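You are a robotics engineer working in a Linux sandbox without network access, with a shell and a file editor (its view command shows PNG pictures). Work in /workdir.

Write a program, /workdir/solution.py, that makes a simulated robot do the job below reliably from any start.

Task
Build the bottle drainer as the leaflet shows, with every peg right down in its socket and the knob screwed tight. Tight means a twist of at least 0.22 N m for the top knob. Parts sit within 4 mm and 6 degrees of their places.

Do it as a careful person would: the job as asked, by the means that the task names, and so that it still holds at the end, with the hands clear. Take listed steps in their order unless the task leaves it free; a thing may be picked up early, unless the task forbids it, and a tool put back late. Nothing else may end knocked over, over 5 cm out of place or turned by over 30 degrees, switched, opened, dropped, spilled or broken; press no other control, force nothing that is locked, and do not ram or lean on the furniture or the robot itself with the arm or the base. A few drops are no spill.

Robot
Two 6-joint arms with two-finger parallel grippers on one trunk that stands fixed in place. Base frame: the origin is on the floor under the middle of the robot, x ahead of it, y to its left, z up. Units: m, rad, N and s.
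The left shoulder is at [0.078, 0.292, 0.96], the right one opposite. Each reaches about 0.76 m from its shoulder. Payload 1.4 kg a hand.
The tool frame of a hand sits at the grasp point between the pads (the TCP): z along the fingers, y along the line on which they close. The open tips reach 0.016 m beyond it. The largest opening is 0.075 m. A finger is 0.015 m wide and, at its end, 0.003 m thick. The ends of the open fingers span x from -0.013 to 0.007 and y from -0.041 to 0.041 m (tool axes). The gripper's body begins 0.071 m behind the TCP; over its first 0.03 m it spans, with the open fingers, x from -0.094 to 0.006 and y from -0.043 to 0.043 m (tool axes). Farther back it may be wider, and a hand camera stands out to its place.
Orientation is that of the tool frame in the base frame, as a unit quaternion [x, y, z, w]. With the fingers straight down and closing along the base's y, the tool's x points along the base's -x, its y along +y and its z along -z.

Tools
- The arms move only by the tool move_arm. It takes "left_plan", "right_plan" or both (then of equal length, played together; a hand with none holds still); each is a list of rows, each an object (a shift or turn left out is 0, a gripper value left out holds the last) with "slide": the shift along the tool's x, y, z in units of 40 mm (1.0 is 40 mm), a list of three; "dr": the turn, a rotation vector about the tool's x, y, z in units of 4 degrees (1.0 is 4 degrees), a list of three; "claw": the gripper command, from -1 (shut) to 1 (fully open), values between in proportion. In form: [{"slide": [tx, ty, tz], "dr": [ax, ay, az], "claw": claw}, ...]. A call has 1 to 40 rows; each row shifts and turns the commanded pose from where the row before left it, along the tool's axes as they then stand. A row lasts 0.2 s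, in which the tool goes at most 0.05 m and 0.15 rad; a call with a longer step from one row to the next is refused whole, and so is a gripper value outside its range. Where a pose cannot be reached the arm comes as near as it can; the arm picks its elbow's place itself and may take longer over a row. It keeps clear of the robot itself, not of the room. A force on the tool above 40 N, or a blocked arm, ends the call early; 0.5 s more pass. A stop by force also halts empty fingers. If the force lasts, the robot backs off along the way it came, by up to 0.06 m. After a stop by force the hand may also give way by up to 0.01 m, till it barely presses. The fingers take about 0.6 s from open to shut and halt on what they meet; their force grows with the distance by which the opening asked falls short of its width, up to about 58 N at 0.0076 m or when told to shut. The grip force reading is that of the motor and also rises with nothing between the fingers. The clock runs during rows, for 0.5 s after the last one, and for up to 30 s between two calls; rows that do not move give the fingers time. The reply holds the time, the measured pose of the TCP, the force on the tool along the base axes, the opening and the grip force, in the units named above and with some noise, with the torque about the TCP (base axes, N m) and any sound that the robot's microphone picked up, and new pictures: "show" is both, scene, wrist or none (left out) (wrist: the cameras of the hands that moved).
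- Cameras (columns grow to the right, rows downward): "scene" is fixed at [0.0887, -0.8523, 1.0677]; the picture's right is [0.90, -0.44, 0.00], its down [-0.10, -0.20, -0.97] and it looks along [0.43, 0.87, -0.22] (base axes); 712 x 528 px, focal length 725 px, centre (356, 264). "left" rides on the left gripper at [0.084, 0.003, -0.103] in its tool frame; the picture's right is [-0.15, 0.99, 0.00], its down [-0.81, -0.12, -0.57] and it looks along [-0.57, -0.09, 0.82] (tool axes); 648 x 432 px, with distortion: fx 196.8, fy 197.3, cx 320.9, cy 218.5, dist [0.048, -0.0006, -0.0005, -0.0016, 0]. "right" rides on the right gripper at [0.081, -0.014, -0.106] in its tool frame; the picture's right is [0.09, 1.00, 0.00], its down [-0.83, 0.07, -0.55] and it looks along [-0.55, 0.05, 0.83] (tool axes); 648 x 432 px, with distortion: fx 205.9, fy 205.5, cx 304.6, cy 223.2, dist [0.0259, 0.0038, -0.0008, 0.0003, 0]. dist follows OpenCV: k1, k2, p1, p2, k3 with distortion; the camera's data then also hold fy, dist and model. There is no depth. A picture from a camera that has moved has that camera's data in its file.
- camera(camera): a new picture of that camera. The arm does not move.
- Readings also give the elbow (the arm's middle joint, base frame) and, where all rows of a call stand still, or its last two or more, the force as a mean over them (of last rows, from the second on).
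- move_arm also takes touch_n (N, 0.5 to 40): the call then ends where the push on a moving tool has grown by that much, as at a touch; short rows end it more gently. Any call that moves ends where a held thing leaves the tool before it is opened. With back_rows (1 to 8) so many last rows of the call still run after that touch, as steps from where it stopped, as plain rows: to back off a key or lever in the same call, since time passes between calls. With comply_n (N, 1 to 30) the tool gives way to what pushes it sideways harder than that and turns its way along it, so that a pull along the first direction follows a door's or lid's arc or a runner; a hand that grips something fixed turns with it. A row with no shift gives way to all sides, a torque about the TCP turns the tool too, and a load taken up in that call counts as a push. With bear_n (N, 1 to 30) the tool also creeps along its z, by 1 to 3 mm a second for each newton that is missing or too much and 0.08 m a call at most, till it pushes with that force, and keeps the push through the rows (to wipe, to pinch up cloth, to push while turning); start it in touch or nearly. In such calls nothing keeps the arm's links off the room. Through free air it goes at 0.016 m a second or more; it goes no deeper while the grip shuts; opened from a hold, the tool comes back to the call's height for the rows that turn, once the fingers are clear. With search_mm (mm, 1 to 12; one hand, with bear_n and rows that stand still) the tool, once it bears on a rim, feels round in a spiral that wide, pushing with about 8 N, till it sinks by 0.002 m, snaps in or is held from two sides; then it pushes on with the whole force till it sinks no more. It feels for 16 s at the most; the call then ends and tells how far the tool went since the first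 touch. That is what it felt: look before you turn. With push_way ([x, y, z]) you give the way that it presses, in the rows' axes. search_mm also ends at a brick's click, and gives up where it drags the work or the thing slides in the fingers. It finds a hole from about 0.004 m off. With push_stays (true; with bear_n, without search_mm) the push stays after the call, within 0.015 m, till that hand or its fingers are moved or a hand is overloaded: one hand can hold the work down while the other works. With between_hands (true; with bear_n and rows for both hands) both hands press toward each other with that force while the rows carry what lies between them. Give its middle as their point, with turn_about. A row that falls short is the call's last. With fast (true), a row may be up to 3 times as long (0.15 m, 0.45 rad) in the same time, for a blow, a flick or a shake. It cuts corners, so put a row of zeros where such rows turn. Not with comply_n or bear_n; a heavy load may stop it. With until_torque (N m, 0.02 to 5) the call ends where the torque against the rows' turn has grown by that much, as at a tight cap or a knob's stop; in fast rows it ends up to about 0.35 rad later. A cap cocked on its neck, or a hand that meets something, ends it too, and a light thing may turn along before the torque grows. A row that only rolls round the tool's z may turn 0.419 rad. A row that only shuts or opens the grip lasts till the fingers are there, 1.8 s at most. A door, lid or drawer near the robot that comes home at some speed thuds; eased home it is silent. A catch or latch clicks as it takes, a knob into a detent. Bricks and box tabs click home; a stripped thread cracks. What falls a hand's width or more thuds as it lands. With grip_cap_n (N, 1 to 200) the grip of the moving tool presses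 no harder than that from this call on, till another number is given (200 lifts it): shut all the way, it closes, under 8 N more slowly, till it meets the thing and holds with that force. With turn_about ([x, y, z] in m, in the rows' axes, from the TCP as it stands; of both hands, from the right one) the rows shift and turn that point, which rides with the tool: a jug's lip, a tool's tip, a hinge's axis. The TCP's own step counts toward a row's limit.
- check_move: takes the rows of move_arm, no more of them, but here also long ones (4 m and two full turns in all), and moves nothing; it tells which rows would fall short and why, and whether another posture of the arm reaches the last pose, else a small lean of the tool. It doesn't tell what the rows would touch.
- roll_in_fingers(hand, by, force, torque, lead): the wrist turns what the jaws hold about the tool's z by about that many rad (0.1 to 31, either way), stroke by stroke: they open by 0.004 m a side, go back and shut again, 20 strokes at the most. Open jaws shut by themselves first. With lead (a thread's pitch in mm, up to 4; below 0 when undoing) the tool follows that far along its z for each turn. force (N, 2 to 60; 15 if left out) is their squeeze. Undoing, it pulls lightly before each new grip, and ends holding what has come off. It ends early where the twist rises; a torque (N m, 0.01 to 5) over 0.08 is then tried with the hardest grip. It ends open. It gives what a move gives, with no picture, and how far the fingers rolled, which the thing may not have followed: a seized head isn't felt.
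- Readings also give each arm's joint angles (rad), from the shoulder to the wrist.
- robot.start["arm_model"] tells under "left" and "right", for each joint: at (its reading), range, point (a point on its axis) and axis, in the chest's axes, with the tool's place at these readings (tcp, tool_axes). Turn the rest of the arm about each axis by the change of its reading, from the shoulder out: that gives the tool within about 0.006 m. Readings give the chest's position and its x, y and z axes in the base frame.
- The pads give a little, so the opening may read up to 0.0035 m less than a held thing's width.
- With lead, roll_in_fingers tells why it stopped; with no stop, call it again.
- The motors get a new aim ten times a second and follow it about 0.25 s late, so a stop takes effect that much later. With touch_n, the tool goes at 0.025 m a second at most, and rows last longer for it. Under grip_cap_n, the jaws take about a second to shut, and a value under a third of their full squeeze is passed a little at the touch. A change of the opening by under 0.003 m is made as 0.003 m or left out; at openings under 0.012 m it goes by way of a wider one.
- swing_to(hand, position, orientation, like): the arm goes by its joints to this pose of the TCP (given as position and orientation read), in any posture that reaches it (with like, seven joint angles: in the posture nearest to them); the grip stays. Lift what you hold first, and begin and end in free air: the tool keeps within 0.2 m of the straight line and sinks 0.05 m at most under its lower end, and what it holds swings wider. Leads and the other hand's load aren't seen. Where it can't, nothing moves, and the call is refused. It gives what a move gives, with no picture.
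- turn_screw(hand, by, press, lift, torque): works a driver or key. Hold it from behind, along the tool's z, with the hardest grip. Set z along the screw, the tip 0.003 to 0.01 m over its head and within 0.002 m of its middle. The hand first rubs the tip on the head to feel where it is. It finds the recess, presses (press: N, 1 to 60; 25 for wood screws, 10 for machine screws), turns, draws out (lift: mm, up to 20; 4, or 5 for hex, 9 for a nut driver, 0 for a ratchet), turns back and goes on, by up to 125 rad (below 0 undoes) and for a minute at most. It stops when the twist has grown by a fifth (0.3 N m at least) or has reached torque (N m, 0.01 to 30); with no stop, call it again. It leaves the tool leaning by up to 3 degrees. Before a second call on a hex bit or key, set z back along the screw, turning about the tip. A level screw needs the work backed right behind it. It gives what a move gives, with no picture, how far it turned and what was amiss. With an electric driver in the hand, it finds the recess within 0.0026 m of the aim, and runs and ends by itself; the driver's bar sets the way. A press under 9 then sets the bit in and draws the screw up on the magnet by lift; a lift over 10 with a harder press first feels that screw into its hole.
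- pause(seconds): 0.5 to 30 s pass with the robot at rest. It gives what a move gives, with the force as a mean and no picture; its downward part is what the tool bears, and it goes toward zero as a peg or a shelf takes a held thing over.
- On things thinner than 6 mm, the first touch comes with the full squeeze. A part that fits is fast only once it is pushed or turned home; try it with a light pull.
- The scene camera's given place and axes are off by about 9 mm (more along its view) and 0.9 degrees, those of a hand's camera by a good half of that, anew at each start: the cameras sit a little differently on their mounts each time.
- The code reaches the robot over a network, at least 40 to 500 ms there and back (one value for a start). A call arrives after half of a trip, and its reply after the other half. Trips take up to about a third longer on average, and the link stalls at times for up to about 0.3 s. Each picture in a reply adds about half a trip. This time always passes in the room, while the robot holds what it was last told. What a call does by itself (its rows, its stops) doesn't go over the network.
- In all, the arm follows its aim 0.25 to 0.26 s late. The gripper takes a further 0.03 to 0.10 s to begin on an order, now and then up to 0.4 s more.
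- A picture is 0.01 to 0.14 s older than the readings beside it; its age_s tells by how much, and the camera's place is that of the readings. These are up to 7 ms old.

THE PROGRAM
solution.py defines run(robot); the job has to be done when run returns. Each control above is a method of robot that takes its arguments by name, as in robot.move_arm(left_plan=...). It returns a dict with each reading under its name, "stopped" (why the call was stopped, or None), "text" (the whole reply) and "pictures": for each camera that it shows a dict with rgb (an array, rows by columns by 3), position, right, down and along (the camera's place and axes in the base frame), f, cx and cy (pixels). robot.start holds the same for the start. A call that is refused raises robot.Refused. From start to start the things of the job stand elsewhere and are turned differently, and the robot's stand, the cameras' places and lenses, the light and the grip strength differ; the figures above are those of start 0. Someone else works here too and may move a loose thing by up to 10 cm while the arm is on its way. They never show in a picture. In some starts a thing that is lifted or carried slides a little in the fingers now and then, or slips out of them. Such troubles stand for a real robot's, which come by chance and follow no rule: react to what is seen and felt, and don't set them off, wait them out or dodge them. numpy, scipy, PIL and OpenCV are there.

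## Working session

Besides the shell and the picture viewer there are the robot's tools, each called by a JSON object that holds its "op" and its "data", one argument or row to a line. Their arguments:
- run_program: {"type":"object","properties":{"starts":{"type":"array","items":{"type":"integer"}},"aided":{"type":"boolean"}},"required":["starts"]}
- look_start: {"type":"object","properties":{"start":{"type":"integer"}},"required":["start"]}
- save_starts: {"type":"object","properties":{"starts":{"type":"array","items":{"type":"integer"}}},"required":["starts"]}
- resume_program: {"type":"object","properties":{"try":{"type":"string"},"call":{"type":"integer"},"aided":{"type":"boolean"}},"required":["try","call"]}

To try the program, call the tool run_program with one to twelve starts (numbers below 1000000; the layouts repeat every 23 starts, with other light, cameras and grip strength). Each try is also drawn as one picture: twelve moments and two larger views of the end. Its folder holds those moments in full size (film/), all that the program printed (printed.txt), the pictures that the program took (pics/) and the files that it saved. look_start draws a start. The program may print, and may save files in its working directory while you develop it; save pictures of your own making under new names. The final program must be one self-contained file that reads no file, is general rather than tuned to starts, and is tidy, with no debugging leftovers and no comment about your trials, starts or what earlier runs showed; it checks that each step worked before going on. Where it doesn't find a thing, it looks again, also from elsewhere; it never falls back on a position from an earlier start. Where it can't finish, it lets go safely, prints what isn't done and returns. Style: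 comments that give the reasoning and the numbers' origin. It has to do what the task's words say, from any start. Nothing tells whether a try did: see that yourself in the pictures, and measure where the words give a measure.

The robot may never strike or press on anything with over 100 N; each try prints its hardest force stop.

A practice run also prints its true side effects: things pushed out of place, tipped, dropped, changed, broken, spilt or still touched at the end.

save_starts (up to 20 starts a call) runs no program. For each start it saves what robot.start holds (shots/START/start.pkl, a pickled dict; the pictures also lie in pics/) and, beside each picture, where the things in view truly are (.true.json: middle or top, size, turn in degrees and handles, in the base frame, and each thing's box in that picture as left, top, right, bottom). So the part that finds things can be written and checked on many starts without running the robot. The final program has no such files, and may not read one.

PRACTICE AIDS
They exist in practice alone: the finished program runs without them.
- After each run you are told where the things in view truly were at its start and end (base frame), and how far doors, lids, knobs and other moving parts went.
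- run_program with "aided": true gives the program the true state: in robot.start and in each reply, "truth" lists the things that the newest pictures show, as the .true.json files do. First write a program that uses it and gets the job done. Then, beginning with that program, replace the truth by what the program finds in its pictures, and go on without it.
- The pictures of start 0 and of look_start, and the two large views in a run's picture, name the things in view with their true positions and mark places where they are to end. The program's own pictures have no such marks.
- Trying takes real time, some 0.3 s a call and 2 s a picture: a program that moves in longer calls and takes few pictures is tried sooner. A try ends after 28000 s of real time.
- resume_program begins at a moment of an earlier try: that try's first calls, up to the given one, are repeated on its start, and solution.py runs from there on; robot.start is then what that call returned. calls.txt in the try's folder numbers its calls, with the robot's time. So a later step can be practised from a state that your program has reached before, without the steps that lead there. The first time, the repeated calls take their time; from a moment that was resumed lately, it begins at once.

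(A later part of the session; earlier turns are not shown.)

```bash
cd /workdir && cat > dev/v.sh <<'E'
#!/bin/bash
# v.sh run fromP toP [extra exclude]
sed -n "/^P$2 /,/^P$3 /p" /workdir/runs/${1/_/_start}/dbg.txt | grep -v -E "cand|LAG|option|key |fingers 0${4:+|$4}" | sed 's/ z 0\..*//; s/  */ /g; s/\[ /[/g; s/\. / /g; s/ \]/]/g' | cut -c1-${W:-150}
E
chmod +x dev/v.sh; dev/v.sh 013_0 24 99 'truth' | sed -E 's/ (red|rac|spa|kno) 0[^ ]*//g'; echo; dev/v.sh 013_1 21 28
```

```text
P24 c36 t124 left watch<take [0.5 0.2 0.3] gre 0.66/309
 in hand [38.5 0.7 33] [-0.714 -0.009 -0.7] x [0.2 0.7 0.2 -6.1 1.9 6.1] gap 0.0283
P25 c38 t130 left watch<enter [0 0.4 -0.3] dis 0.81/207 gre 0.69/308
 in hand [38.5 0.6 33.1] [-0.715 -0.008 -0.699] x [0.1 0.6 0.3 -3.5 2.1 7.4] gap 0.0283
 at 30 [-8.7 2 12.8] [-2.5 2.1 0.4] lag [4 -24 -9 -28 -17 -9.] [3.3, -0.9, -0.7]
P26 c40 t133 left watch<enter [-0.1 0 -0.1] dis 0.83/203 gre 0.69/308
 in hand [38.5 0.6 33.1] [-0.716 -0.008 -0.699] x [0.1 0.6 0.4 -2.3 3.4 8.7] gap 0.0283
 at 12 [-3.5 -1.1 9.6] [-0.9 0.5 -0.5] lag [-3 -29 -2 -42 -11 -5.] [0.5, -0.5, -2.6]
 at 3 [-0.6 1.1 3.3] [0 0.2 0.2] lag [-5 -25 -5 -39 2 8.] [4.7, -2.5, -0.4]
 in [1.2 0.1 -14.6] [-0.6 0.2 0.1] lag [-3 -1 -1 -33 -12 -3.] [0.6, -0.7, -0.6]
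P27 c43 t138 left watch<enter [-0.3 -0.4 -0.2] dis 0.87/196 gre 0.68/308
 in hand [38.5 0.5 33.2] [-0.715 -0.007 -0.699] x [0.1 0.5 0.4 -1.5 3 8.9] gap 0.0283
 seen [0.9 -0.3 -14.2] [-0.6 0.2 -0.2] lag [-3 -1 -1 -33 -12 -3.] [0.6, -0.7, -0.6]
[15.412 12.897 12.897 12.897 12.897 12.897 12.897 12.897 12.897 12.897 12.897 12.897 12.897 12.897 12.897 12.897 12.897 12.897 12.897 11.653 8.653 7.5
 7.559 5.875 2.875 1.306 1.104 -1.896 -4.896 -5.969 -5.969 -5.969 -5.969 -5.969 -7.294 -9.356 -10.651 -11.025 -11.025 -11.025 -11.025 -11.025 -11.228 
P28 c45 t144 left watch [-0 0.2 0.1] dis 0.72/252 gre 0.67/300
 in hand [38.6 0.5 33.1] [-0.718 -0.007 -0.696] x [0.2 0.5 0.3 -1.7 6.6 8] gap 0.0283
[-0.001 0 -0.122]
P29 c47 t147 left [-0 0.3 0.1] dis 0.68/591 gre 0.65/376
P30 c49 t154 left [-0.2 0.3 -0.3] dis 0.75/254 gre 0.69/57
seated [-0.11 -0.154 0.396 3.644 7.112 9.913]
P31 c52 t168 right take [0.5 -0.5 1.1] dis 0.59/437 gre 0.51/259
P32 c54 t172 right take [-0.2 0.4 0.1] dis 0.63/291 gre 0.55/174
 at grasp [-1.5 -0.1 -1.5]
 shut 0.0122 0.013347368981360954
P33 c57 t178 right watch<take [0.1 0.5 0] dis 0.60/420 gre 0.53/255 peg 0.88/60
 in hand [44.5 -0.3 94.1] [-0.418 0.001 -0.908] x [-0.2 -0.3 0.5 0.6 -6.8 -0.1] gap 0.0123
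P34 c59 t186 right watch<enter [0.4 -1.2 0.1] dis 0.62/414 gre 0.52/224 peg 0.85/61
 in hand [45.1 -0.2 94] [-0.422 -0.001 -0.907] x [0.4 -0.2 0.4 -0.9 -3 1] gap 0.0122
 at 30 [3.7 2.1 29.7] [0.2 -0.6 -0.2] lag [1 13 5 -15 -10 6.] [0.5, 0.0, 1.3]
P35 c61 t189 right watch<enter [-0 0.3 -0.1] dis 0.63/413 gre 0.54/218 peg 0.83/61
 in hand [45.6 -0.1 94.1] [-0.425 -0.003 -0.905] x [0.9 -0.1 0.5 -2.1 0.5 1.5] gap 0.0119
 at 12 [3.9 2.5 10.9] [0.2 -0.7 -0.4] lag [5 11 -3 -24 4 4.] [-1.3, -1.3, 0.3]
 at 3 [1.5 1.2 2.9] [0.1 -0 -0.2] lag [5 12 -8 -16 3 -2.] [-1.2, -1.8, 0.5]
 at 3 [1.6 1.2 2.3] [0 -0.2 -0.2] lag [6 9 -6 -18 -2 -11.] [-2.2, -1.7, 1.6]
 at 3 [1.4 -0.1 2.2] [-0 -0.2 0] lag [4 8 -5 -19 1 6.] [-2.4, -1.1, 0.4]
 in [-0.2 0 -5.5] [-0.2 -0.1 -0.3] lag [6 15 -6 -23 7 2.] [-3.1, -2.5, 1.4]
 in [-0.9 0.8 -7.8] [-0.1 0.1 -0.2] lag [7 26 -12 -28 7 -12.] [-4.0, -3.8, 3.8]
 in [-1 0.6 -9.5] [-0.1 0.1 -0.1] lag [7 29 -12 -29 7 -12.] [-4.9, -4.3, 4.4]
P36 c70 t207 right watch<enter [-0.3 0.2 -0.2] dis 0.59/435 gre 0.49/229 peg 0.83/53
 in hand [47.2 -0.2 93.6] [-0.44 -0.002 -0.898] x [2.5 -0.2 0 -1.6 17.4 1.1] gap 0.0119
 seen [0.8 0.8 -9.1] [-0.1 -0.9 0.3] lag [7 29 -12 -29 7 -12.] [-4.9, -4.3, 4.4]
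push [1.238 0.598 -22.473] [11.107 27.98 -1.041 -9.99 16.38 6.741]
push 5 [1.201 0.598 -25.495] [2.08 -0.364 6.691]
push 8 [1.93 0.305 -30.248] [1.088 -1.206 9.163]
push 12 [2.753 0.114 -31.017] [3.85 -1.791 21.693]
push 16 [3.421 -0.196 -31.523] [4.095 -0.019 25.17]
push 22 [3.945 -0.288 -32.239] [2.556 -0.414 26.044]
push 28 [9.557 -0.533 -36.419] [3.731 0.091 31.867]
P37 c79 t226 right watch [-0.5 -0.1 -0.1] dis 0.57/441 gre 0.49/234 peg 0.82/43
 in hand [47.9 -0.2 92.9] [-0.45 -0.002 -0.893] x [3.2 -0.2 -0.7 -1.5 28 1.2] gap 0.0119
[0.292 0.398 -30.579]
P38 c81 t229 right [0.4 -0 0] dis 0.61/573 gre 0.56/307 peg 0.80/69
P39 c83 t233 right [0.2 0.2 0] dis 0.59/546 gre 0.54/288 peg 0.80/57
seated [0.079 0.025 -1.257 2.931 -0.399 0]
P40 c86 t248 left take [-0 -0.2 -0.2] dis 0.68/346 gre 0.62/210
P41 c88 t252 left take [0 -0.5 0] dis 0.70/274 gre 0.65/171
 at grasp [1.6 -1.5 -0.7]
 at grasp [0.1 -0.4 1.2]
 shut 0.0118 0.013359766339416133
P42 c93 t262 left watch<take [0.2 -0 -0] dis 0.69/361 gre 0.63/217 peg 0.85/52
 in hand [36.1 0.2 92.9] [-0.358 -0.002 -0.934] x [1.7 0.2 -0.6 -1.9 17.7 -0] gap 0.0118
P43 c95 t270 left watch<enter [0.6 0.2 -0.3] dis 0.71/469 gre 0.66/256 peg 0.72/51 peg 0.73/47
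 in hand [34.4 0.1 93.7] [-0.339 -0 -0.941] x [-0 0.1 0.3 -0.2 -2.7 -0.3] gap 0.0118
 at 30 [-3.1 -2.3 32] [-0.4 -1.1 0.4] lag [10 -13 10 -19 12 7.] [2.3, -1.1, -1.4]
P44 c97 t274 left watch<enter [0.2 0 -0] dis 0.70/485 gre 0.64/242 peg 0.75/51 peg 0.72/49
 in hand [34.4 0.1 93.8] [-0.338 -0.002 -0.941] x [-0 0.1 0.3 -2 -3.2 0] gap 0.0118
 at 12 [2.3 0.9 11.3] [0.1 -0.1 -0.2] lag [4 15 -21 -7 9 -7.] [-2.2, 1.5, 0.7]
 at 3 [-0.8 1.5 2.8] [-0 -0.1 -0.3] lag [-5 13 -18 -9 -6 -5.] [-1.0, 0.1, 0.8]
 at 3 [-0.9 1.1 3.4] [-0.2 0 0] lag [2 14 -15 -14 -4 -9.] [-0.6, 0.7, 0.5]
 in [-0.9 1.1 -6] [-0.3 0.1 -0.2] lag [-3 18 -12 -21 2 -6.] [-2.6, 0.7, 1.9]
 in [-1.1 0.1 -9.5] [-0 0.1 0.2] lag [-5 28 -13 -32 10 -1.] [-6.2, 3.0, 5.5]
P45 c103 t285 left watch<enter [-0.1 -0.4 -0.1] dis 0.68/478 gre 0.61/254 peg 0.77/42 peg 0.70/53
 in hand [35.3 0.2 93.5] [-0.346 -0.002 -0.938] x [0.8 0.2 0 -2.3 5.1 0.1] gap 0.0118
 seen [0.1 0.1 -9.1] [-0.3 0.6 -0.4] lag [-5 28 -13 -32 10 -1.] [-6.2, 3.0, 5.5]
push [0.584 -0.213 -22.339] [-2.654 32.094 -12.699 -12.687 13.678 4.729]
push 5 [0.966 -0.195 -22.744] [1.541 -0.889 9.22]
push 8 [1.019 -0.27 -26.632] [1.525 -0.121 8.845]
push 12 [1.87 -0.868 -30.237] [0.846 -0.931 15.552]
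push 16 [2.337 -0.709 -30.964] [2.739 -2.09 25.138]
push 22 [3.433 -1.334 -31.745] [2.608 -0.929 32.227]
push 28 [7.683 -1.569 -34.531] [4.15 0.262 37.07]
P46 c112 t304 left watch [-0.5 0.1 -0.2] dis 0.67/480 gre 0.57/268 peg 0.85/33 peg 0.69/57
 in hand [36.7 0.2 93] [-0.36 -0.003 -0.933] x [2.3 0.2 -0.5 -2.6 19.9 0.3] gap 0.0119
[1.255 -0.388 -29.912]
P47 c114 t307 left [0.3 -0.4 -0.1] dis 0.67/565 gre 0.63/336 peg 0.83/65 peg 0.70/58
P48 c116 t310 left [0.1 0.5 0.1] dis 0.68/545 gre 0.64/299 peg 0.80/52 peg 0.70/51
seated [0.055 -0.078 0.968 -6.952 7.035 0]
P49 c118 t318 left take [0.2 0 0.1] dis 0.64/583 gre 0.57/297 peg 0.61/37
P50 c120 t322 left take [0.2 0 -0.1] dis 0.62/515 gre 0.57/290 peg 0.75/20
 at grasp [3.2 0.9 -0.6]
 at grasp [-1.3 0.1 -0]
 shut 0.012 0.013369239701494543
P51 c125 t333 left watch<take [0.1 -0 -0] dis 0.64/574 gre 0.56/296 peg 0.84/52 peg 0.58/35
 in hand [34.9 0.3 94.3] [-0.341 -0.002 -0.94] x [0.1 0.3 0 -1.6 0.3 1.3] gap 0.012
P52 c127 t338 left watch<enter [-0.2 0.3 0] dis 0.69/569 gre 0.66/333 peg 0.80/52 peg 0.76/47 peg 0.
 in hand [34.5 0.1 94.4] [-0.338 -0 -0.941] x [-0.3 0.1 0.1 0.1 -3.8 0.4] gap 0.012
 at 30 [2 1.7 28.7] [-0.2 -0.1 -0] lag [8 14 -4 -2 -5 6.] [0.5, 1.0, 1.2]
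P53 c129 t341 left watch<enter [0.1 0.4 0.1] dis 0.68/585 gre 0.64/325 peg 0.80/52 peg 0.77/49 peg 0
 in hand [34.8 0 94.4] [-0.34 0.001 -0.94] x [-0.1 0 0.1 0.7 -1.2 0.1] gap 0.012
 at 12 [-0.5 1.8 12.1] [0 0.6 0] lag [8 11 -12 -13 15 8.] [-1.2, -0.2, 0.1]
 at 3 [-2.2 -1.3 4.4] [0.1 -0.1 -0.1] lag [6 12 9 -19 11 7.] [0.2, 0.0, -0.2]
 at 3 [1.7 0.4 2.4] [0.3 0 -0.2] lag [7 10 5 -17 8 14.] [-0.1, 1.1, 0.0]
 at 3 [-1.1 -1.3 2.5] [-0.2 -0 -0.1] lag [7 6 9 -13 15 9.] [-0.9, 0.5, 1.3]
 at 3 [-2 -1.8 5.4] [-0.3 -0.3 -0.3] lag [9 14 4 -13 16 11.] [0.6, 0.6, 0.7]
 at 3 [0.3 -1.7 3.8] [0.1 -0.4 -0.1] lag [8 14 4 -12 10 12.] [0.5, 0.5, 1.1]
P54 c140 t362 left watch<enter [0.3 0.1 0] dis 0.68/603 gre 0.66/325 peg 0.83/52 peg 0.80/49 peg 0.8
 in hand [34.7 -0 94.4] [-0.34 0.001 -0.941] x [-0.1 -0 0.1 0.7 -1.5 -0.2] gap 0.012
 seen [0.8 2.3 10.5] [0.3 0.1 0.3] lag [-7 -20 -14 8 -13 -11.] [0.0, -1.4, -1.6]
push [0.6 -4.5 -3.964] [38.677 69.482 19.271 -54.033 3.156 20.347]
push 5 [1.325 -5.589 -3.084] [0.233 0.618 7.468]
push 8 [1.418 -4.783 -3.649] [-0.417 -1.161 9.461]
push 12 [1.268 -4.508 -4.562] [0.591 -0.183 13.811]
push 16 [1.416 -4.809 -5.213] [-0.804 -1.431 16.015]
push 22 [1.297 -5.912 -6.803] [0.87 -1.528 23.636]
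push 28 [1.764 -8.531 -9.29] [-0.373 -1.749 28.741]
P55 c149 t386 left watch [-0.5 -0 -0.1] dis 0.65/621 gre 0.62/373 peg 0.72/49 peg 0.65/62 peg 0.80/5
 in hand [38.1 -0.3 93] [-0.373 0.002 -0.928] x [3.2 -0.3 -1.3 2.7 34.4 0] gap 0.0123
[0.294 -15.107 -4.761]
P56 c151 t389 left [0.3 0.2 0.1] dis 0.64/663 gre 0.59/414 peg 0.36/55 peg 0.74/62 peg 0.80/52
P57 c153 t393 left [0.4 -0 0.2] dis 0.68/632 gre 0.67/403 peg 0.35/46 peg 0.89/57 peg 0.84/65
seated [-0.105 0.06 -1.466 -8.215 11.367 0]
real 467.86841797828674 40.013674095

 vs truth dis [-0.7 -6.9 0.9] -1.5; gre [-0.7 -10 -0.2] -3.2; red [4.4 -7.1 -0.3] -1.9; spa [6.2 -6 0]
 second try True
P22 c30 t98 right take [11.4 -7.9 -3.4] dis 0.65/30 gre 0.34/381 red 0.56/184 spa 0.70/16 rac 0.80/48
 second try False
 found green hub [0.741 -0.172] 0.47
P23 c32 t101 right take [1.6 -0.1 -0.2] dis 0.39/39 gre 0.47/271 red 0.49/155 spa 0.42/6
 at grasp [6.7 -0.9 -5.7]
 at grasp [2.7 3 3.8]
 at grasp [-6.4 -1.5 -1.1]
 shut 0.0286 0.02916605779506649
 second try False
P24 c41 t117 right watch<take [5.1 -0.5 0.3] dis 0.36/58 gre 0.30/247 red 0.37/149 spa 0.38/7 rac 0.67/166
 in hand [40.1 0.5 23.8] [-0.863 0.004 -0.505] x [-4.2 0.5 0.3 -7.1 -9.7 -9.2] gap 0.0286
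 vs truth dis [0.6 -6.4 -0.2] -1.4; gre [-2.4 2.7 0.7] 0.7; red [3 -6.2 -1] -1.3; spa [4.8 -6 -0.9]
P25 c43 t126 right watch<enter [0.1 1.4 0.2] dis 0.71/120 gre 0.32/248 red 0.54/178 spa 0.75/41 rac 0.86/290
 in hand [40.1 0.4 23.8] [-0.863 0.005 -0.506] x [-4.2 0.4 0.3 -6.7 -10.1 -9.4] gap 0.0286
 at 30 [-4.8 8 15.1] [-0.7 2.8 0.8] lag [5 -30 -2 -49 6 6.] [3.2, 0.2, -2.3]
P26 c45 t128 right watch<enter [-0.3 0.7 0] dis 0.75/101 gre 0.31/247 red 0.53/182 spa 0.76/43 rac 0.84/296
 in hand [40.1 0.4 23.8] [-0.863 0.005 -0.506] x [-4.2 0.4 0.3 -6.6 -10.2 -9.5] gap 0.0286
 at 12 [-3 3.5 8.7] [-0.1 1.2 -0.2] lag [-2 2 0 -57 7 2.] [-1.0, -0.3, -1.4]
 at 3 [-1.9 1.1 -0] [-0.3 0.8 -0.1] lag [-4 -0 3 -63 1 -7.] [-0.6, 0.0, -0.4]
 at 3 [-1.6 -0.5 3] [-0.2 0.1 -0.2] lag [3 1 1 -63 2 6.] [-0.7, -1.4, -1.2]
 at 3 [0.3 0.2 2.2] [0.1 -0 -0.1] lag [4 -1 -3 -53 6 -8.] [-1.2, -0.1, -0.5]
 in [-0.3 -2.5 -5] [0.1 -0.3 -0.3] lag [5 0 2 -54 -6 -7.] [1.6, 0.8, -0.9]
 in [3.4 -2.8 -4.6] [0.6 -1.3 0] lag [6 5 3 -42 -7 -8.] [-0.9, 0.3, 0.2]
 at 3 [1.3 0.2 4] [-0.1 -0.1 0] lag [1 -0 2 -56 -5 5.] [0.0, -0.2, -0.9]
 in [0.6 -0.7 -4.8] [0.2 -0.2 -0.2] lag [-5 1 4 -56 -17 2.] [-0.8, 0.3, -0.6]
 in [2.5 -2.4 -5.1] [0.5 -1.2 0.2] lag [-0 6 3 -44 -10 -5.] [1.1, 0.5, 0.3]
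 at 3 [-1 0.1 1.5] [-0.1 0.1 -0.2] lag [5 2 -4 -54 3 3.] [0.7, 0.4, -1.8]
 in [1.6 0.5 -5] [0.3 -0.2 0.2] lag [5 3 0 -54 -11 -8.] [0.5, -1.2, -0.5]
 in [2.5 -4.5 -5.2] [0.5 -1.2 -0.2] lag [3 5 5 -43 7 -7.] [-0.1, -0.3, 0.0]
P27 c62 t158 right watch<enter [0.2 0.9 0.2] dis 0.78/100 gre 0.33/246 red 0.52/188 spa 0.75/44 rac 0.82/294
 in hand [40.4 -1.1 21.9] [-0.89 0.005 -0.457] x [-4 -1.1 -1.6 -24.4 45.8 -18.8] gap 0.0286
 seen [-1.3 -0.2 11.3] [-1.5 2.9 0.9] lag [5 -34 -22 -28 4 -8.] [-0.2, -0.1, -3.6]
 vs truth dis [0.1 -6 0.1] -1.1; gre [-9.8 -13.6 -2.4] 0.7; red [4 -7.4 -0.8] -1.5; spa [5.7 -6 -0.6]
[13.197 12.33 12.067 11.901 11.901 11.901 11.811 11.811 11.811 11.811 11.811 11.811 11.811 11.811 11.811 11.811 11.811 11.811 11.811 11.811 11.811 11.
 11.811 11.811 11.811 11.811 11.811 11.811 9.619 6.619 6.576 6.576 6.576 6.576 6.576 6.576 6.576 6.576 5.221 2.221 -0.779]
P28 c64 t166 right watch [-3 -1 1.] dis 0.69/213 gre 0.19/181 red 0.55/153 spa 0.67/38 rac 0.63/280
```

```bash
cd /workdir && wc -l src/*.py dev/*.py && cat src/10_geom.py src/20_shape.py src/30_parts.py
```

```text
    99 src/10_geom.py
   138 src/20_shape.py
   150 src/30_parts.py
   207 src/40_view.py
   131 src/50_kin.py
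   202 src/55_bodies.py
   209 src/60_scene.py
   132 src/70_arm.py
   108 src/75_space.py
   102 src/80_job.py
   152 src/85_handle.py
    41 dev/base0.py
    12 dev/build.py
    43 dev/c1.py
    74 dev/dbg.py
    22 dev/e1.py
     9 dev/ed.py
    75 dev/kin.py
    33 dev/kinfit.py
    16 dev/lay.py
    31 dev/ld.py
    32 dev/lib.py
    13 dev/m.py
    88 dev/models0.py
    30 dev/plan0.py
    26 dev/r1.py
    22 dev/shp.py
    12 dev/t1.py
    21 dev/t10.py
    28 dev/t11.py
    15 dev/t12.py
    22 dev/t13.py
    41 dev/t14.py
    41 dev/t15.py
    19 dev/t16.py
     6 dev/t17.py
     7 dev/t2.py
    24 dev/t3.py
    17 dev/t4.py
    35 dev/t5.py
    13 dev/t6.py
     8 dev/t7.py
    36 dev/t8.py
    44 dev/t9.py
     8 dev/x1.py
    28 dev/x2.py
    20 dev/x3.py
  2642 total
import collections
import functools
import itertools

import cv2
import numpy as np
from scipy.linalg import block_diag
from scipy.sparse.csgraph import dijkstra
from scipy.spatial import ConvexHull
from scipy.spatial.transform import Rotation

MM = 0.001
DEG = np.pi / 180
EX, EY, EZ = np.eye(3)


# ---------------------------------------------------------------- geometry

def norm(v):
    return np.linalg.norm(v, axis=-1)


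def unit(v):
    v = np.asarray(v, float)
    return v / np.maximum(norm(v), 1e-12)[..., None]


def rot(v):
    """Rotation matrix of a rotation vector."""
    return cv2.Rodrigues(np.array(v, float))[0]


def rotvec(R):
    """Rotation vector of a rotation matrix (OpenCV's own rounds tiny turns to zero)."""
    v = np.array([R[2, 1] - R[1, 2], R[0, 2] - R[2, 0], R[1, 0] - R[0, 1]]) / 2
    sine, cosine = norm(v), (np.trace(R[:3, :3]) - 1) / 2
    if cosine < -0.99:
        return cv2.Rodrigues(np.array(R[:3, :3]))[0].ravel()
    return v if sine < 1e-9 else v * np.arctan2(sine, cosine) / sine


def swing(a, b):
    """The smallest rotation that takes direction a to direction b."""
    return rot(unit(np.cross(a, b)) * angle(a, b))


def pose(R=np.eye(3), p=(0, 0, 0)):
    T = np.eye(4)
    T[:3, :3], T[:3, 3] = R, p
    return T


def shift(p):
    return pose(p=p)


def turn(v):
    return pose(rot(v))


def nudge(v):
    """Pose from a shift and a rotation vector."""
    return pose(rot(v[3:6]), v[:3])


def zoom(s):
    return np.diag([s, s, s, 1.0])


inv = np.linalg.inv


def apply(T, X):
    return np.asarray(X) @ T[:3, :3].T + T[:3, 3]


def skew(v):
    return np.array([[0, -v[2], v[1]], [v[2], 0, -v[0]], [-v[1], v[0], 0]])


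def adjoint(T):
    """Takes a twist (shift, then turn) in the axes of T to one about the base's origin."""
    A = np.zeros((6, 6))
    A[:3, :3] = A[3:, 3:] = T[:3, :3]
    A[:3, 3:] = skew(T[:3, 3]) @ T[:3, :3]
    return A


def rigid(T):
    """The pose without its scale."""
    return T @ zoom(1 / norm(T[:3, 0]))


def angle(a, b):
    return np.arctan2(norm(np.cross(a, b)), (a * b).sum(-1))


def wrap(value, period):
    return (value + period / 2) % period - period / 2


# ---------------------------------------------------------------- shapes

SMOOTH = 1  # tag for a rounded edge, which shows only as part of the outline
DARK = 2    # the same on a black body: dark against light


def beads(a, b, r, least=0.0):
    """A row of overlapping balls from a to b."""
    n = 1 + int(np.ceil(norm(b - a) / max(1.3 * r, least)))
    return np.c_[np.linspace(a, b, n), np.full(n, r)]


class Shape:
    """A rigid body: convex solids (they hide and collide) and points along the edges it shows."""

    PLANES = 14     # a twelve-sided prism with its two ends

    def __init__(self, spacing=2.5 * MM):
        self.spacing = spacing
        self.planes = np.zeros((0, self.PLANES, 4))
        self.bounds = np.zeros((0, 4))      # a ball round each solid
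        self.creases = np.zeros((0, 13))    # point, tangent, two face normals, tag
        self.flanks = np.zeros((0, 10))     # centre, axis, radius, slope, side, tag
        self.balls = np.zeros((0, 4))       # what stands for the body while it is moved about

    def solid(self, corners):
        corners = np.asarray(corners, float)
        faces = ConvexHull(corners).equations
        faces = faces[[i for i, f in enumerate(faces) if not np.any(norm(faces[:i] - f) < 1e-6)]]
        self.planes = np.concatenate([self.planes, np.resize(faces, (1, self.PLANES, 4))])
        middle = corners.mean(0)
        self.bounds = np.vstack([self.bounds, [*middle, norm(corners - middle).max()]])

    def rod(self, r, z0, z1, T=np.eye(4), sides=12, r1=None):
        ring = self.ring(sides)
        self.solid(apply(T, np.vstack([r * ring + z0 * EZ, (r1 or r) * ring + z1 * EZ])))

    def box(self, low, high, T=np.eye(4)):
        self.solid(apply(T, list(itertools.product(*zip(low, high)))))

    def beads(self, a, b, r, least=0.0):
        self.balls = np.vstack([self.balls, beads(a, b, r, least)])

    @staticmethod
    def ring(n, phase=0.0):
        a = 2 * np.pi * (np.arange(n) + phase) / n
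        return np.c_[np.cos(a), np.sin(a), np.zeros(n)]

    def steps(self, length):
        n = max(1, int(round(length / self.spacing)))
        return (np.arange(n)[:, None] + 0.5) / n

    def add(self, T, X, t, n1, n2, tag):
        vectors = [np.broadcast_to(v, X.shape) @ T[:3, :3].T for v in (t, n1, n2)]
        rows = np.hstack([apply(T, X), *vectors, np.full((len(X), 1), tag)])
        self.creases = np.vstack([self.creases, rows])

    def line(self, a, b, n1, n2, T=np.eye(4), tag=0):
        a, b = np.asarray(a, float), np.asarray(b, float)
        self.add(T, a + self.steps(norm(b - a)) * (b - a), unit(b - a), n1, n2, tag)

    def lathe(self, profile, T=np.eye(4), sides=0, tag=0):
        """Edges of a turned (or many-sided) body; the (r, z) profile has the body on its left."""
        profile = np.asarray(profile, float)
        along = np.diff(profile, axis=0)
        normals = unit(np.c_[along[:, 1], -along[:, 0]])
        corner, face = self.ring(sides or 1), self.ring(sides or 1, 0.5)

        def lift(rz, radial):
            return rz[0] * radial + rz[1] * EZ

        for p, n1, n2 in zip(profile[1:], normals, normals[1:]):
            for k in range(sides):
                self.line(lift(p, corner[k - 1]), lift(p, corner[k]),
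                          lift(n1, face[k - 1]), lift(n2, face[k - 1]), T, tag)
            if not sides:
                u = self.ring(min(150, max(12, len(self.steps(2 * np.pi * p[0])))))
                self.add(T, lift(p, u), np.cross(EZ, u), lift(n1, u), lift(n2, u), tag)
        for a, b, n in zip(profile, profile[1:], normals):
            if n[0] < 0.3:
                continue
            for k in range(sides):
                self.line(lift(a, corner[k]), lift(b, corner[k]),
                          lift(n, face[k - 1]), lift(n, face[k]), T, tag)
            if not sides:
                rows = [[*apply(T, z * EZ), *T[:3, 2], r, n[1] / n[0], side, tag]
                        for side in (-1, 1) for r, z in a + self.steps(norm(b - a)) * (b - a)]
                self.flanks = np.vstack([self.flanks, rows])

    def torus(self, radius, z, r):
        u = self.ring(120)
        for side in (-1, 1):
            rows = np.c_[radius * u + z * EZ, np.cross(EZ, u), np.tile([r, 0, side, 0], (len(u), 1))]
            self.flanks = np.vstack([self.flanks, rows])

    def edges(self, eye):
        """Points, tangents, outward directions, tags, and which of them face an eye at this place."""
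        X, t, n1, n2 = (self.creases[:, i:i + 3] for i in (0, 3, 6, 9))
        to_eye = unit(eye - X)
        back, front = np.sort([(n1 * to_eye).sum(1), (n2 * to_eye).sum(1)], axis=0)
        facing = (front > 0.08) & ((self.creases[:, 12] == 0) | (back < 0.08))
        c, axis = self.flanks[:, :3], self.flanks[:, 3:6]
        r, slope, side = (self.flanks[:, i:i + 1] for i in (6, 7, 8))
        height = ((eye - c) * axis).sum(1, keepdims=True)
        radial = eye - c - height * axis
        cosine = (r - slope * height) / np.maximum(norm(radial), 1e-9)[:, None]
        sine = np.sqrt(np.maximum(1 - cosine ** 2, 0))
        u = unit(cosine * radial + side * sine * np.cross(axis, radial))
        return (np.vstack([X, c + r * u]), np.vstack([t, unit(axis - slope * u)]),
                np.vstack([n1 + n2, u]), np.r_[self.creases[:, 12], self.flanks[:, 9]],
                np.r_[facing, np.abs(cosine[:, 0]) < 0.97])

    def placed(self, T, grow=0.0):
        """Planes and bounding balls of the solids at pose T (which may hold a scale)."""
        s = norm(T[:3, 0])
        planes = self.planes @ inv(T) * s - [0, 0, 0, grow]
        return planes, np.c_[apply(T, self.bounds[:, :3]), self.bounds[:, 3] * s + 2 * max(grow, 0)]


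def merge(solids):
    solids = list(solids) or [Shape().placed(np.eye(4))]
    return np.concatenate([s[0] for s in solids]), np.concatenate([s[1] for s in solids])


def hidden(X, solids):
    """Which points have a solid between them and the origin."""
    planes, bounds = solids
    near = np.clip(X @ bounds[:, :3].T / (X * X).sum(1)[:, None], 0, 1)
    i, k = np.nonzero(norm(near[..., None] * X[:, None] - bounds[:, :3]) < bounds[:, 3])
    rate = np.einsum('npj,nj->np', planes[k, :, :3], X[i]) + 1e-12
    cross = -planes[k, :, 3] / rate
    enter = np.where(rate < 0, cross, 0).max(1, initial=0)
    leave = np.where(rate > 0, cross, 1).min(1, initial=1)
    out = np.zeros(len(X), bool)
    out[i[enter < leave]] = True
    return out
# ---------------------------------------------------------------- the drainer's parts
# Sizes are those of a set at scale 1, measured in close-up pictures; all parts of a set share one
# scale, which the cameras find. Each part's origin is the middle of its foot, with z up.

STACK = 55 * MM         # height of a hub, and of the spacer
BOSS = 30 * MM          # top of the dish's boss, on which the stack rests
POST = 203 * MM         # tip of the post's threaded stud
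HEX_TOP = 184 * MM      # where the post's taper ends and its full hexagon begins
RIM = 113.4 * MM        # radius of the dish's blue rim
PEG = 115 * MM
SOCKET = 30 * MM        # depth of a hub's socket
RACK_TOP = 28 * MM
HEX = turn(30 * DEG * EZ)       # the hexagons have their flats on the x axis


def mm(*values):
    return np.array(values, float) * MM


def mouth(azimuth):
    """Pose of a socket's mouth on its hub; the sockets lean outward by 35 degrees."""
    return turn(azimuth * EZ) @ pose(rot(35 * DEG * EY), mm(41.45, 0, 33.4))


# The green sockets stand on the hexagon's flats, the red ones on its corners.
MOUTHS = {name: [mouth((first + 60 * k) * DEG) for k in range(6)]
          for name, first in (('green hub', 0), ('red hub', 30))}
RACK_HOLES = [shift(mm(x, y, 5)) for x in (-25, 25) for y in (-45, 0, 45)]


def dish_shape(keyed):
    """Until it is known which way the post's hexagon faces, the post counts as round."""
    s = Shape()
    s.lathe(mm((0, 0), (98.1, 0), (98.1, 2)))
    s.torus(RIM, 30.9 * MM, 2.76 * MM)
    s.lathe(mm((21.4, 14.8), (21.4, 15.8), (19.8, 30), (0, 30)))
    r = 9.22 if keyed else 8.8
    s.lathe(mm((r, 32), (r, 184), (4.4, 193.6)), HEX, sides=6 if keyed else 0)
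    s.lathe(mm((3.65, 194.6), (3.65, 202.7), (0, 202.7)))
    s.rod(*mm(97, 0, 14), r1=104 * MM)
    s.rod(*mm(20, 0, 30))
    s.rod(*mm(r, 0, 184), HEX, sides=6 if keyed else 12)
    s.rod(*mm(3.65, 184, 202.7))
    ring = s.ring(14)
    for a, b in zip(ring, np.roll(ring, 1, 0)):
        s.solid([r * u + z * EZ for u in (a, b) for r, z in mm((100, 14), (104, 14), (114, 28), (117, 28))])
    return s


def hub_shape(mouths):
    s = Shape()
    s.lathe(mm((32.7, 0), (32.7, 0.4), (0, 0.4)))
    s.lathe(mm((16.15, 2), (16.15, 54.9), (9.55, 54.9), (9.55, 0)), HEX, sides=6)
    s.rod(*mm(32.7, 0, 1))
    s.rod(*mm(16.15, 0, 54.9), HEX, sides=6)
    s.beads(mm(0, 0, 10), mm(0, 0, 45), 17 * MM)
    for T in mouths:
        s.lathe(mm((10.17, -36), (10.17, 0), (7.9, 0), (6.8, -2)), T)
        s.rod(*mm(10.17, -38, 0), T)
        s.beads(*apply(T, mm((0, 0, -32), (0, 0, -5))), 12 * MM)
    return s


def spacer_shape():
    s = Shape()
    s.lathe(mm((9.5, 0), (16, 0), (16, 54.8), (9.5, 54.8), (9.5, 0)))
    s.rod(*mm(16, 0, 54.8))
    s.beads(mm(0, 0, 10), mm(0, 0, 45), 18 * MM)
    return s


def knob_shape():
    s = Shape(1.5 * MM)
    s.lathe(mm((0, 0), (12.6, 0), (12.6, 14)), tag=DARK)
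    s.lathe(mm((12.6, 14), (17, 15.4), (17, 29.4), (12, 32.5)), tag=DARK)
    s.rod(*mm(12.6, 0, 15))
    s.rod(*mm(17, 15.4, 29.4))
    s.beads(mm(0, 0, 12), mm(0, 0, 22), 18 * MM)
    return s


def peg_shape():
    s = Shape(2 * MM)
    s.lathe(mm((0, 0), (5.15, 0), (6.5, 2.25), (6.5, 112.75), (5.15, 115), (0, 115)), tag=SMOOTH)
    s.rod(*mm(6.5, 1, 114))
    s.beads(mm(0, 0, 4), mm(0, 0, 111), 7.5 * MM)
    return s


def rack_shape():
    s = Shape(4 * MM)
    corners = mm((45, 65, 0), (-45, 65, 0), (-45, -65, 0), (45, -65, 0))
    faces, up = (EY, -EX, -EY, EX), RACK_TOP * EZ
    for k, (a, b) in enumerate(zip(corners, np.roll(corners, -1, 0))):
        s.line(a, b, faces[k], -EZ)
        s.line(a + up, b + up, faces[k], EZ)
        s.line(a, a + up, faces[k], faces[k - 1])
    s.box(corners[2], corners[0] + up)
    return s


SHAPES = {'dish': dish_shape(keyed=False), 'rack': rack_shape(),
          **{name: hub_shape(mouths) for name, mouths in MOUTHS.items()},
          'spacer': spacer_shape(), 'knob': knob_shape(), 'peg': peg_shape()}
KEYED_DISH = dish_shape(keyed=True)


# ---------------------------------------------------------------- the hand
# In the tool's axes, from the gripper's description and its outline in the hand cameras.

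OPEN = 0.075


def finger_outline(gap):
    """The edges of both fingers that stand out against the room."""
    s = Shape(1.5 * MM)
    for side in (-1, 1):
        def at(x, thickness, z):
            return mm(x, side * thickness, z) + side * gap / 2 * EY
        s.line(at(6.43, 2.29, 14.95), at(6.43, 7.16, -12.25), EX, side * EY, tag=DARK)
        s.line(at(6.43, 7.16, -12.25), at(6.43, 19.54, -42), EX, side * EY, tag=DARK)
        s.line(at(6.43, 0.5, 14.95), at(6.43, 1.8, 14.95), EX, EZ, tag=DARK)
        s.line(at(4.43, 0, 14.95), at(-7.02, 0, 14.95), -side * EY, 0.1 * EZ, tag=DARK)
        s.line(at(-7.02, 0, 14.95), at(-36.45, 0, -27), -side * EY, -0.1 * EX, tag=DARK)
    return s


@functools.lru_cache(None)
def hand_shape(gap_mm):
    """The hand's solids, which block its camera's view, and beads that fill it."""
    s, half = Shape(), gap_mm / 2
    z, thickness, back = (15, -12, -27, -42, -52, -64), (2.3, 7.2, 13.4, 19.5, 23, 23), (-7, -26, -36.5, -58, -94, -94)
    for side in (-1, 1):
        for k in range(4):
            s.solid([mm(x, side * (half + u), z[i]) for i in (k, k + 1)
                     for x in (6.4, back[i]) for u in (0, thickness[i])])
        for level in (13, 8, 2, -5, -13, -23, -34, -46, -58):
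            r = max(2, np.interp(-level, np.negative(z), thickness) / 2 + 0.5)
            rear = np.interp(-level, np.negative(z), back)
            y = side * (half + r - 0.7)
            s.beads(mm(6.4 - 0.7 * r, y, level), mm(rear + 0.7 * r, y, level), r * MM, 6 * MM)
    width = max(48, half + 24)
    s.box(mm(-94, -width, -80), mm(6.4, width, -52))
    s.box(mm(-80, -36, -200), mm(-8, 36, -80))
    for x in (-10, -33, -56, -79):
        s.beads(mm(x, -36, -76), mm(x, 36, -76), 19 * MM)
    s.beads(mm(-44, 0, -105), mm(-44, 0, -166), 35 * MM)
    return s
```

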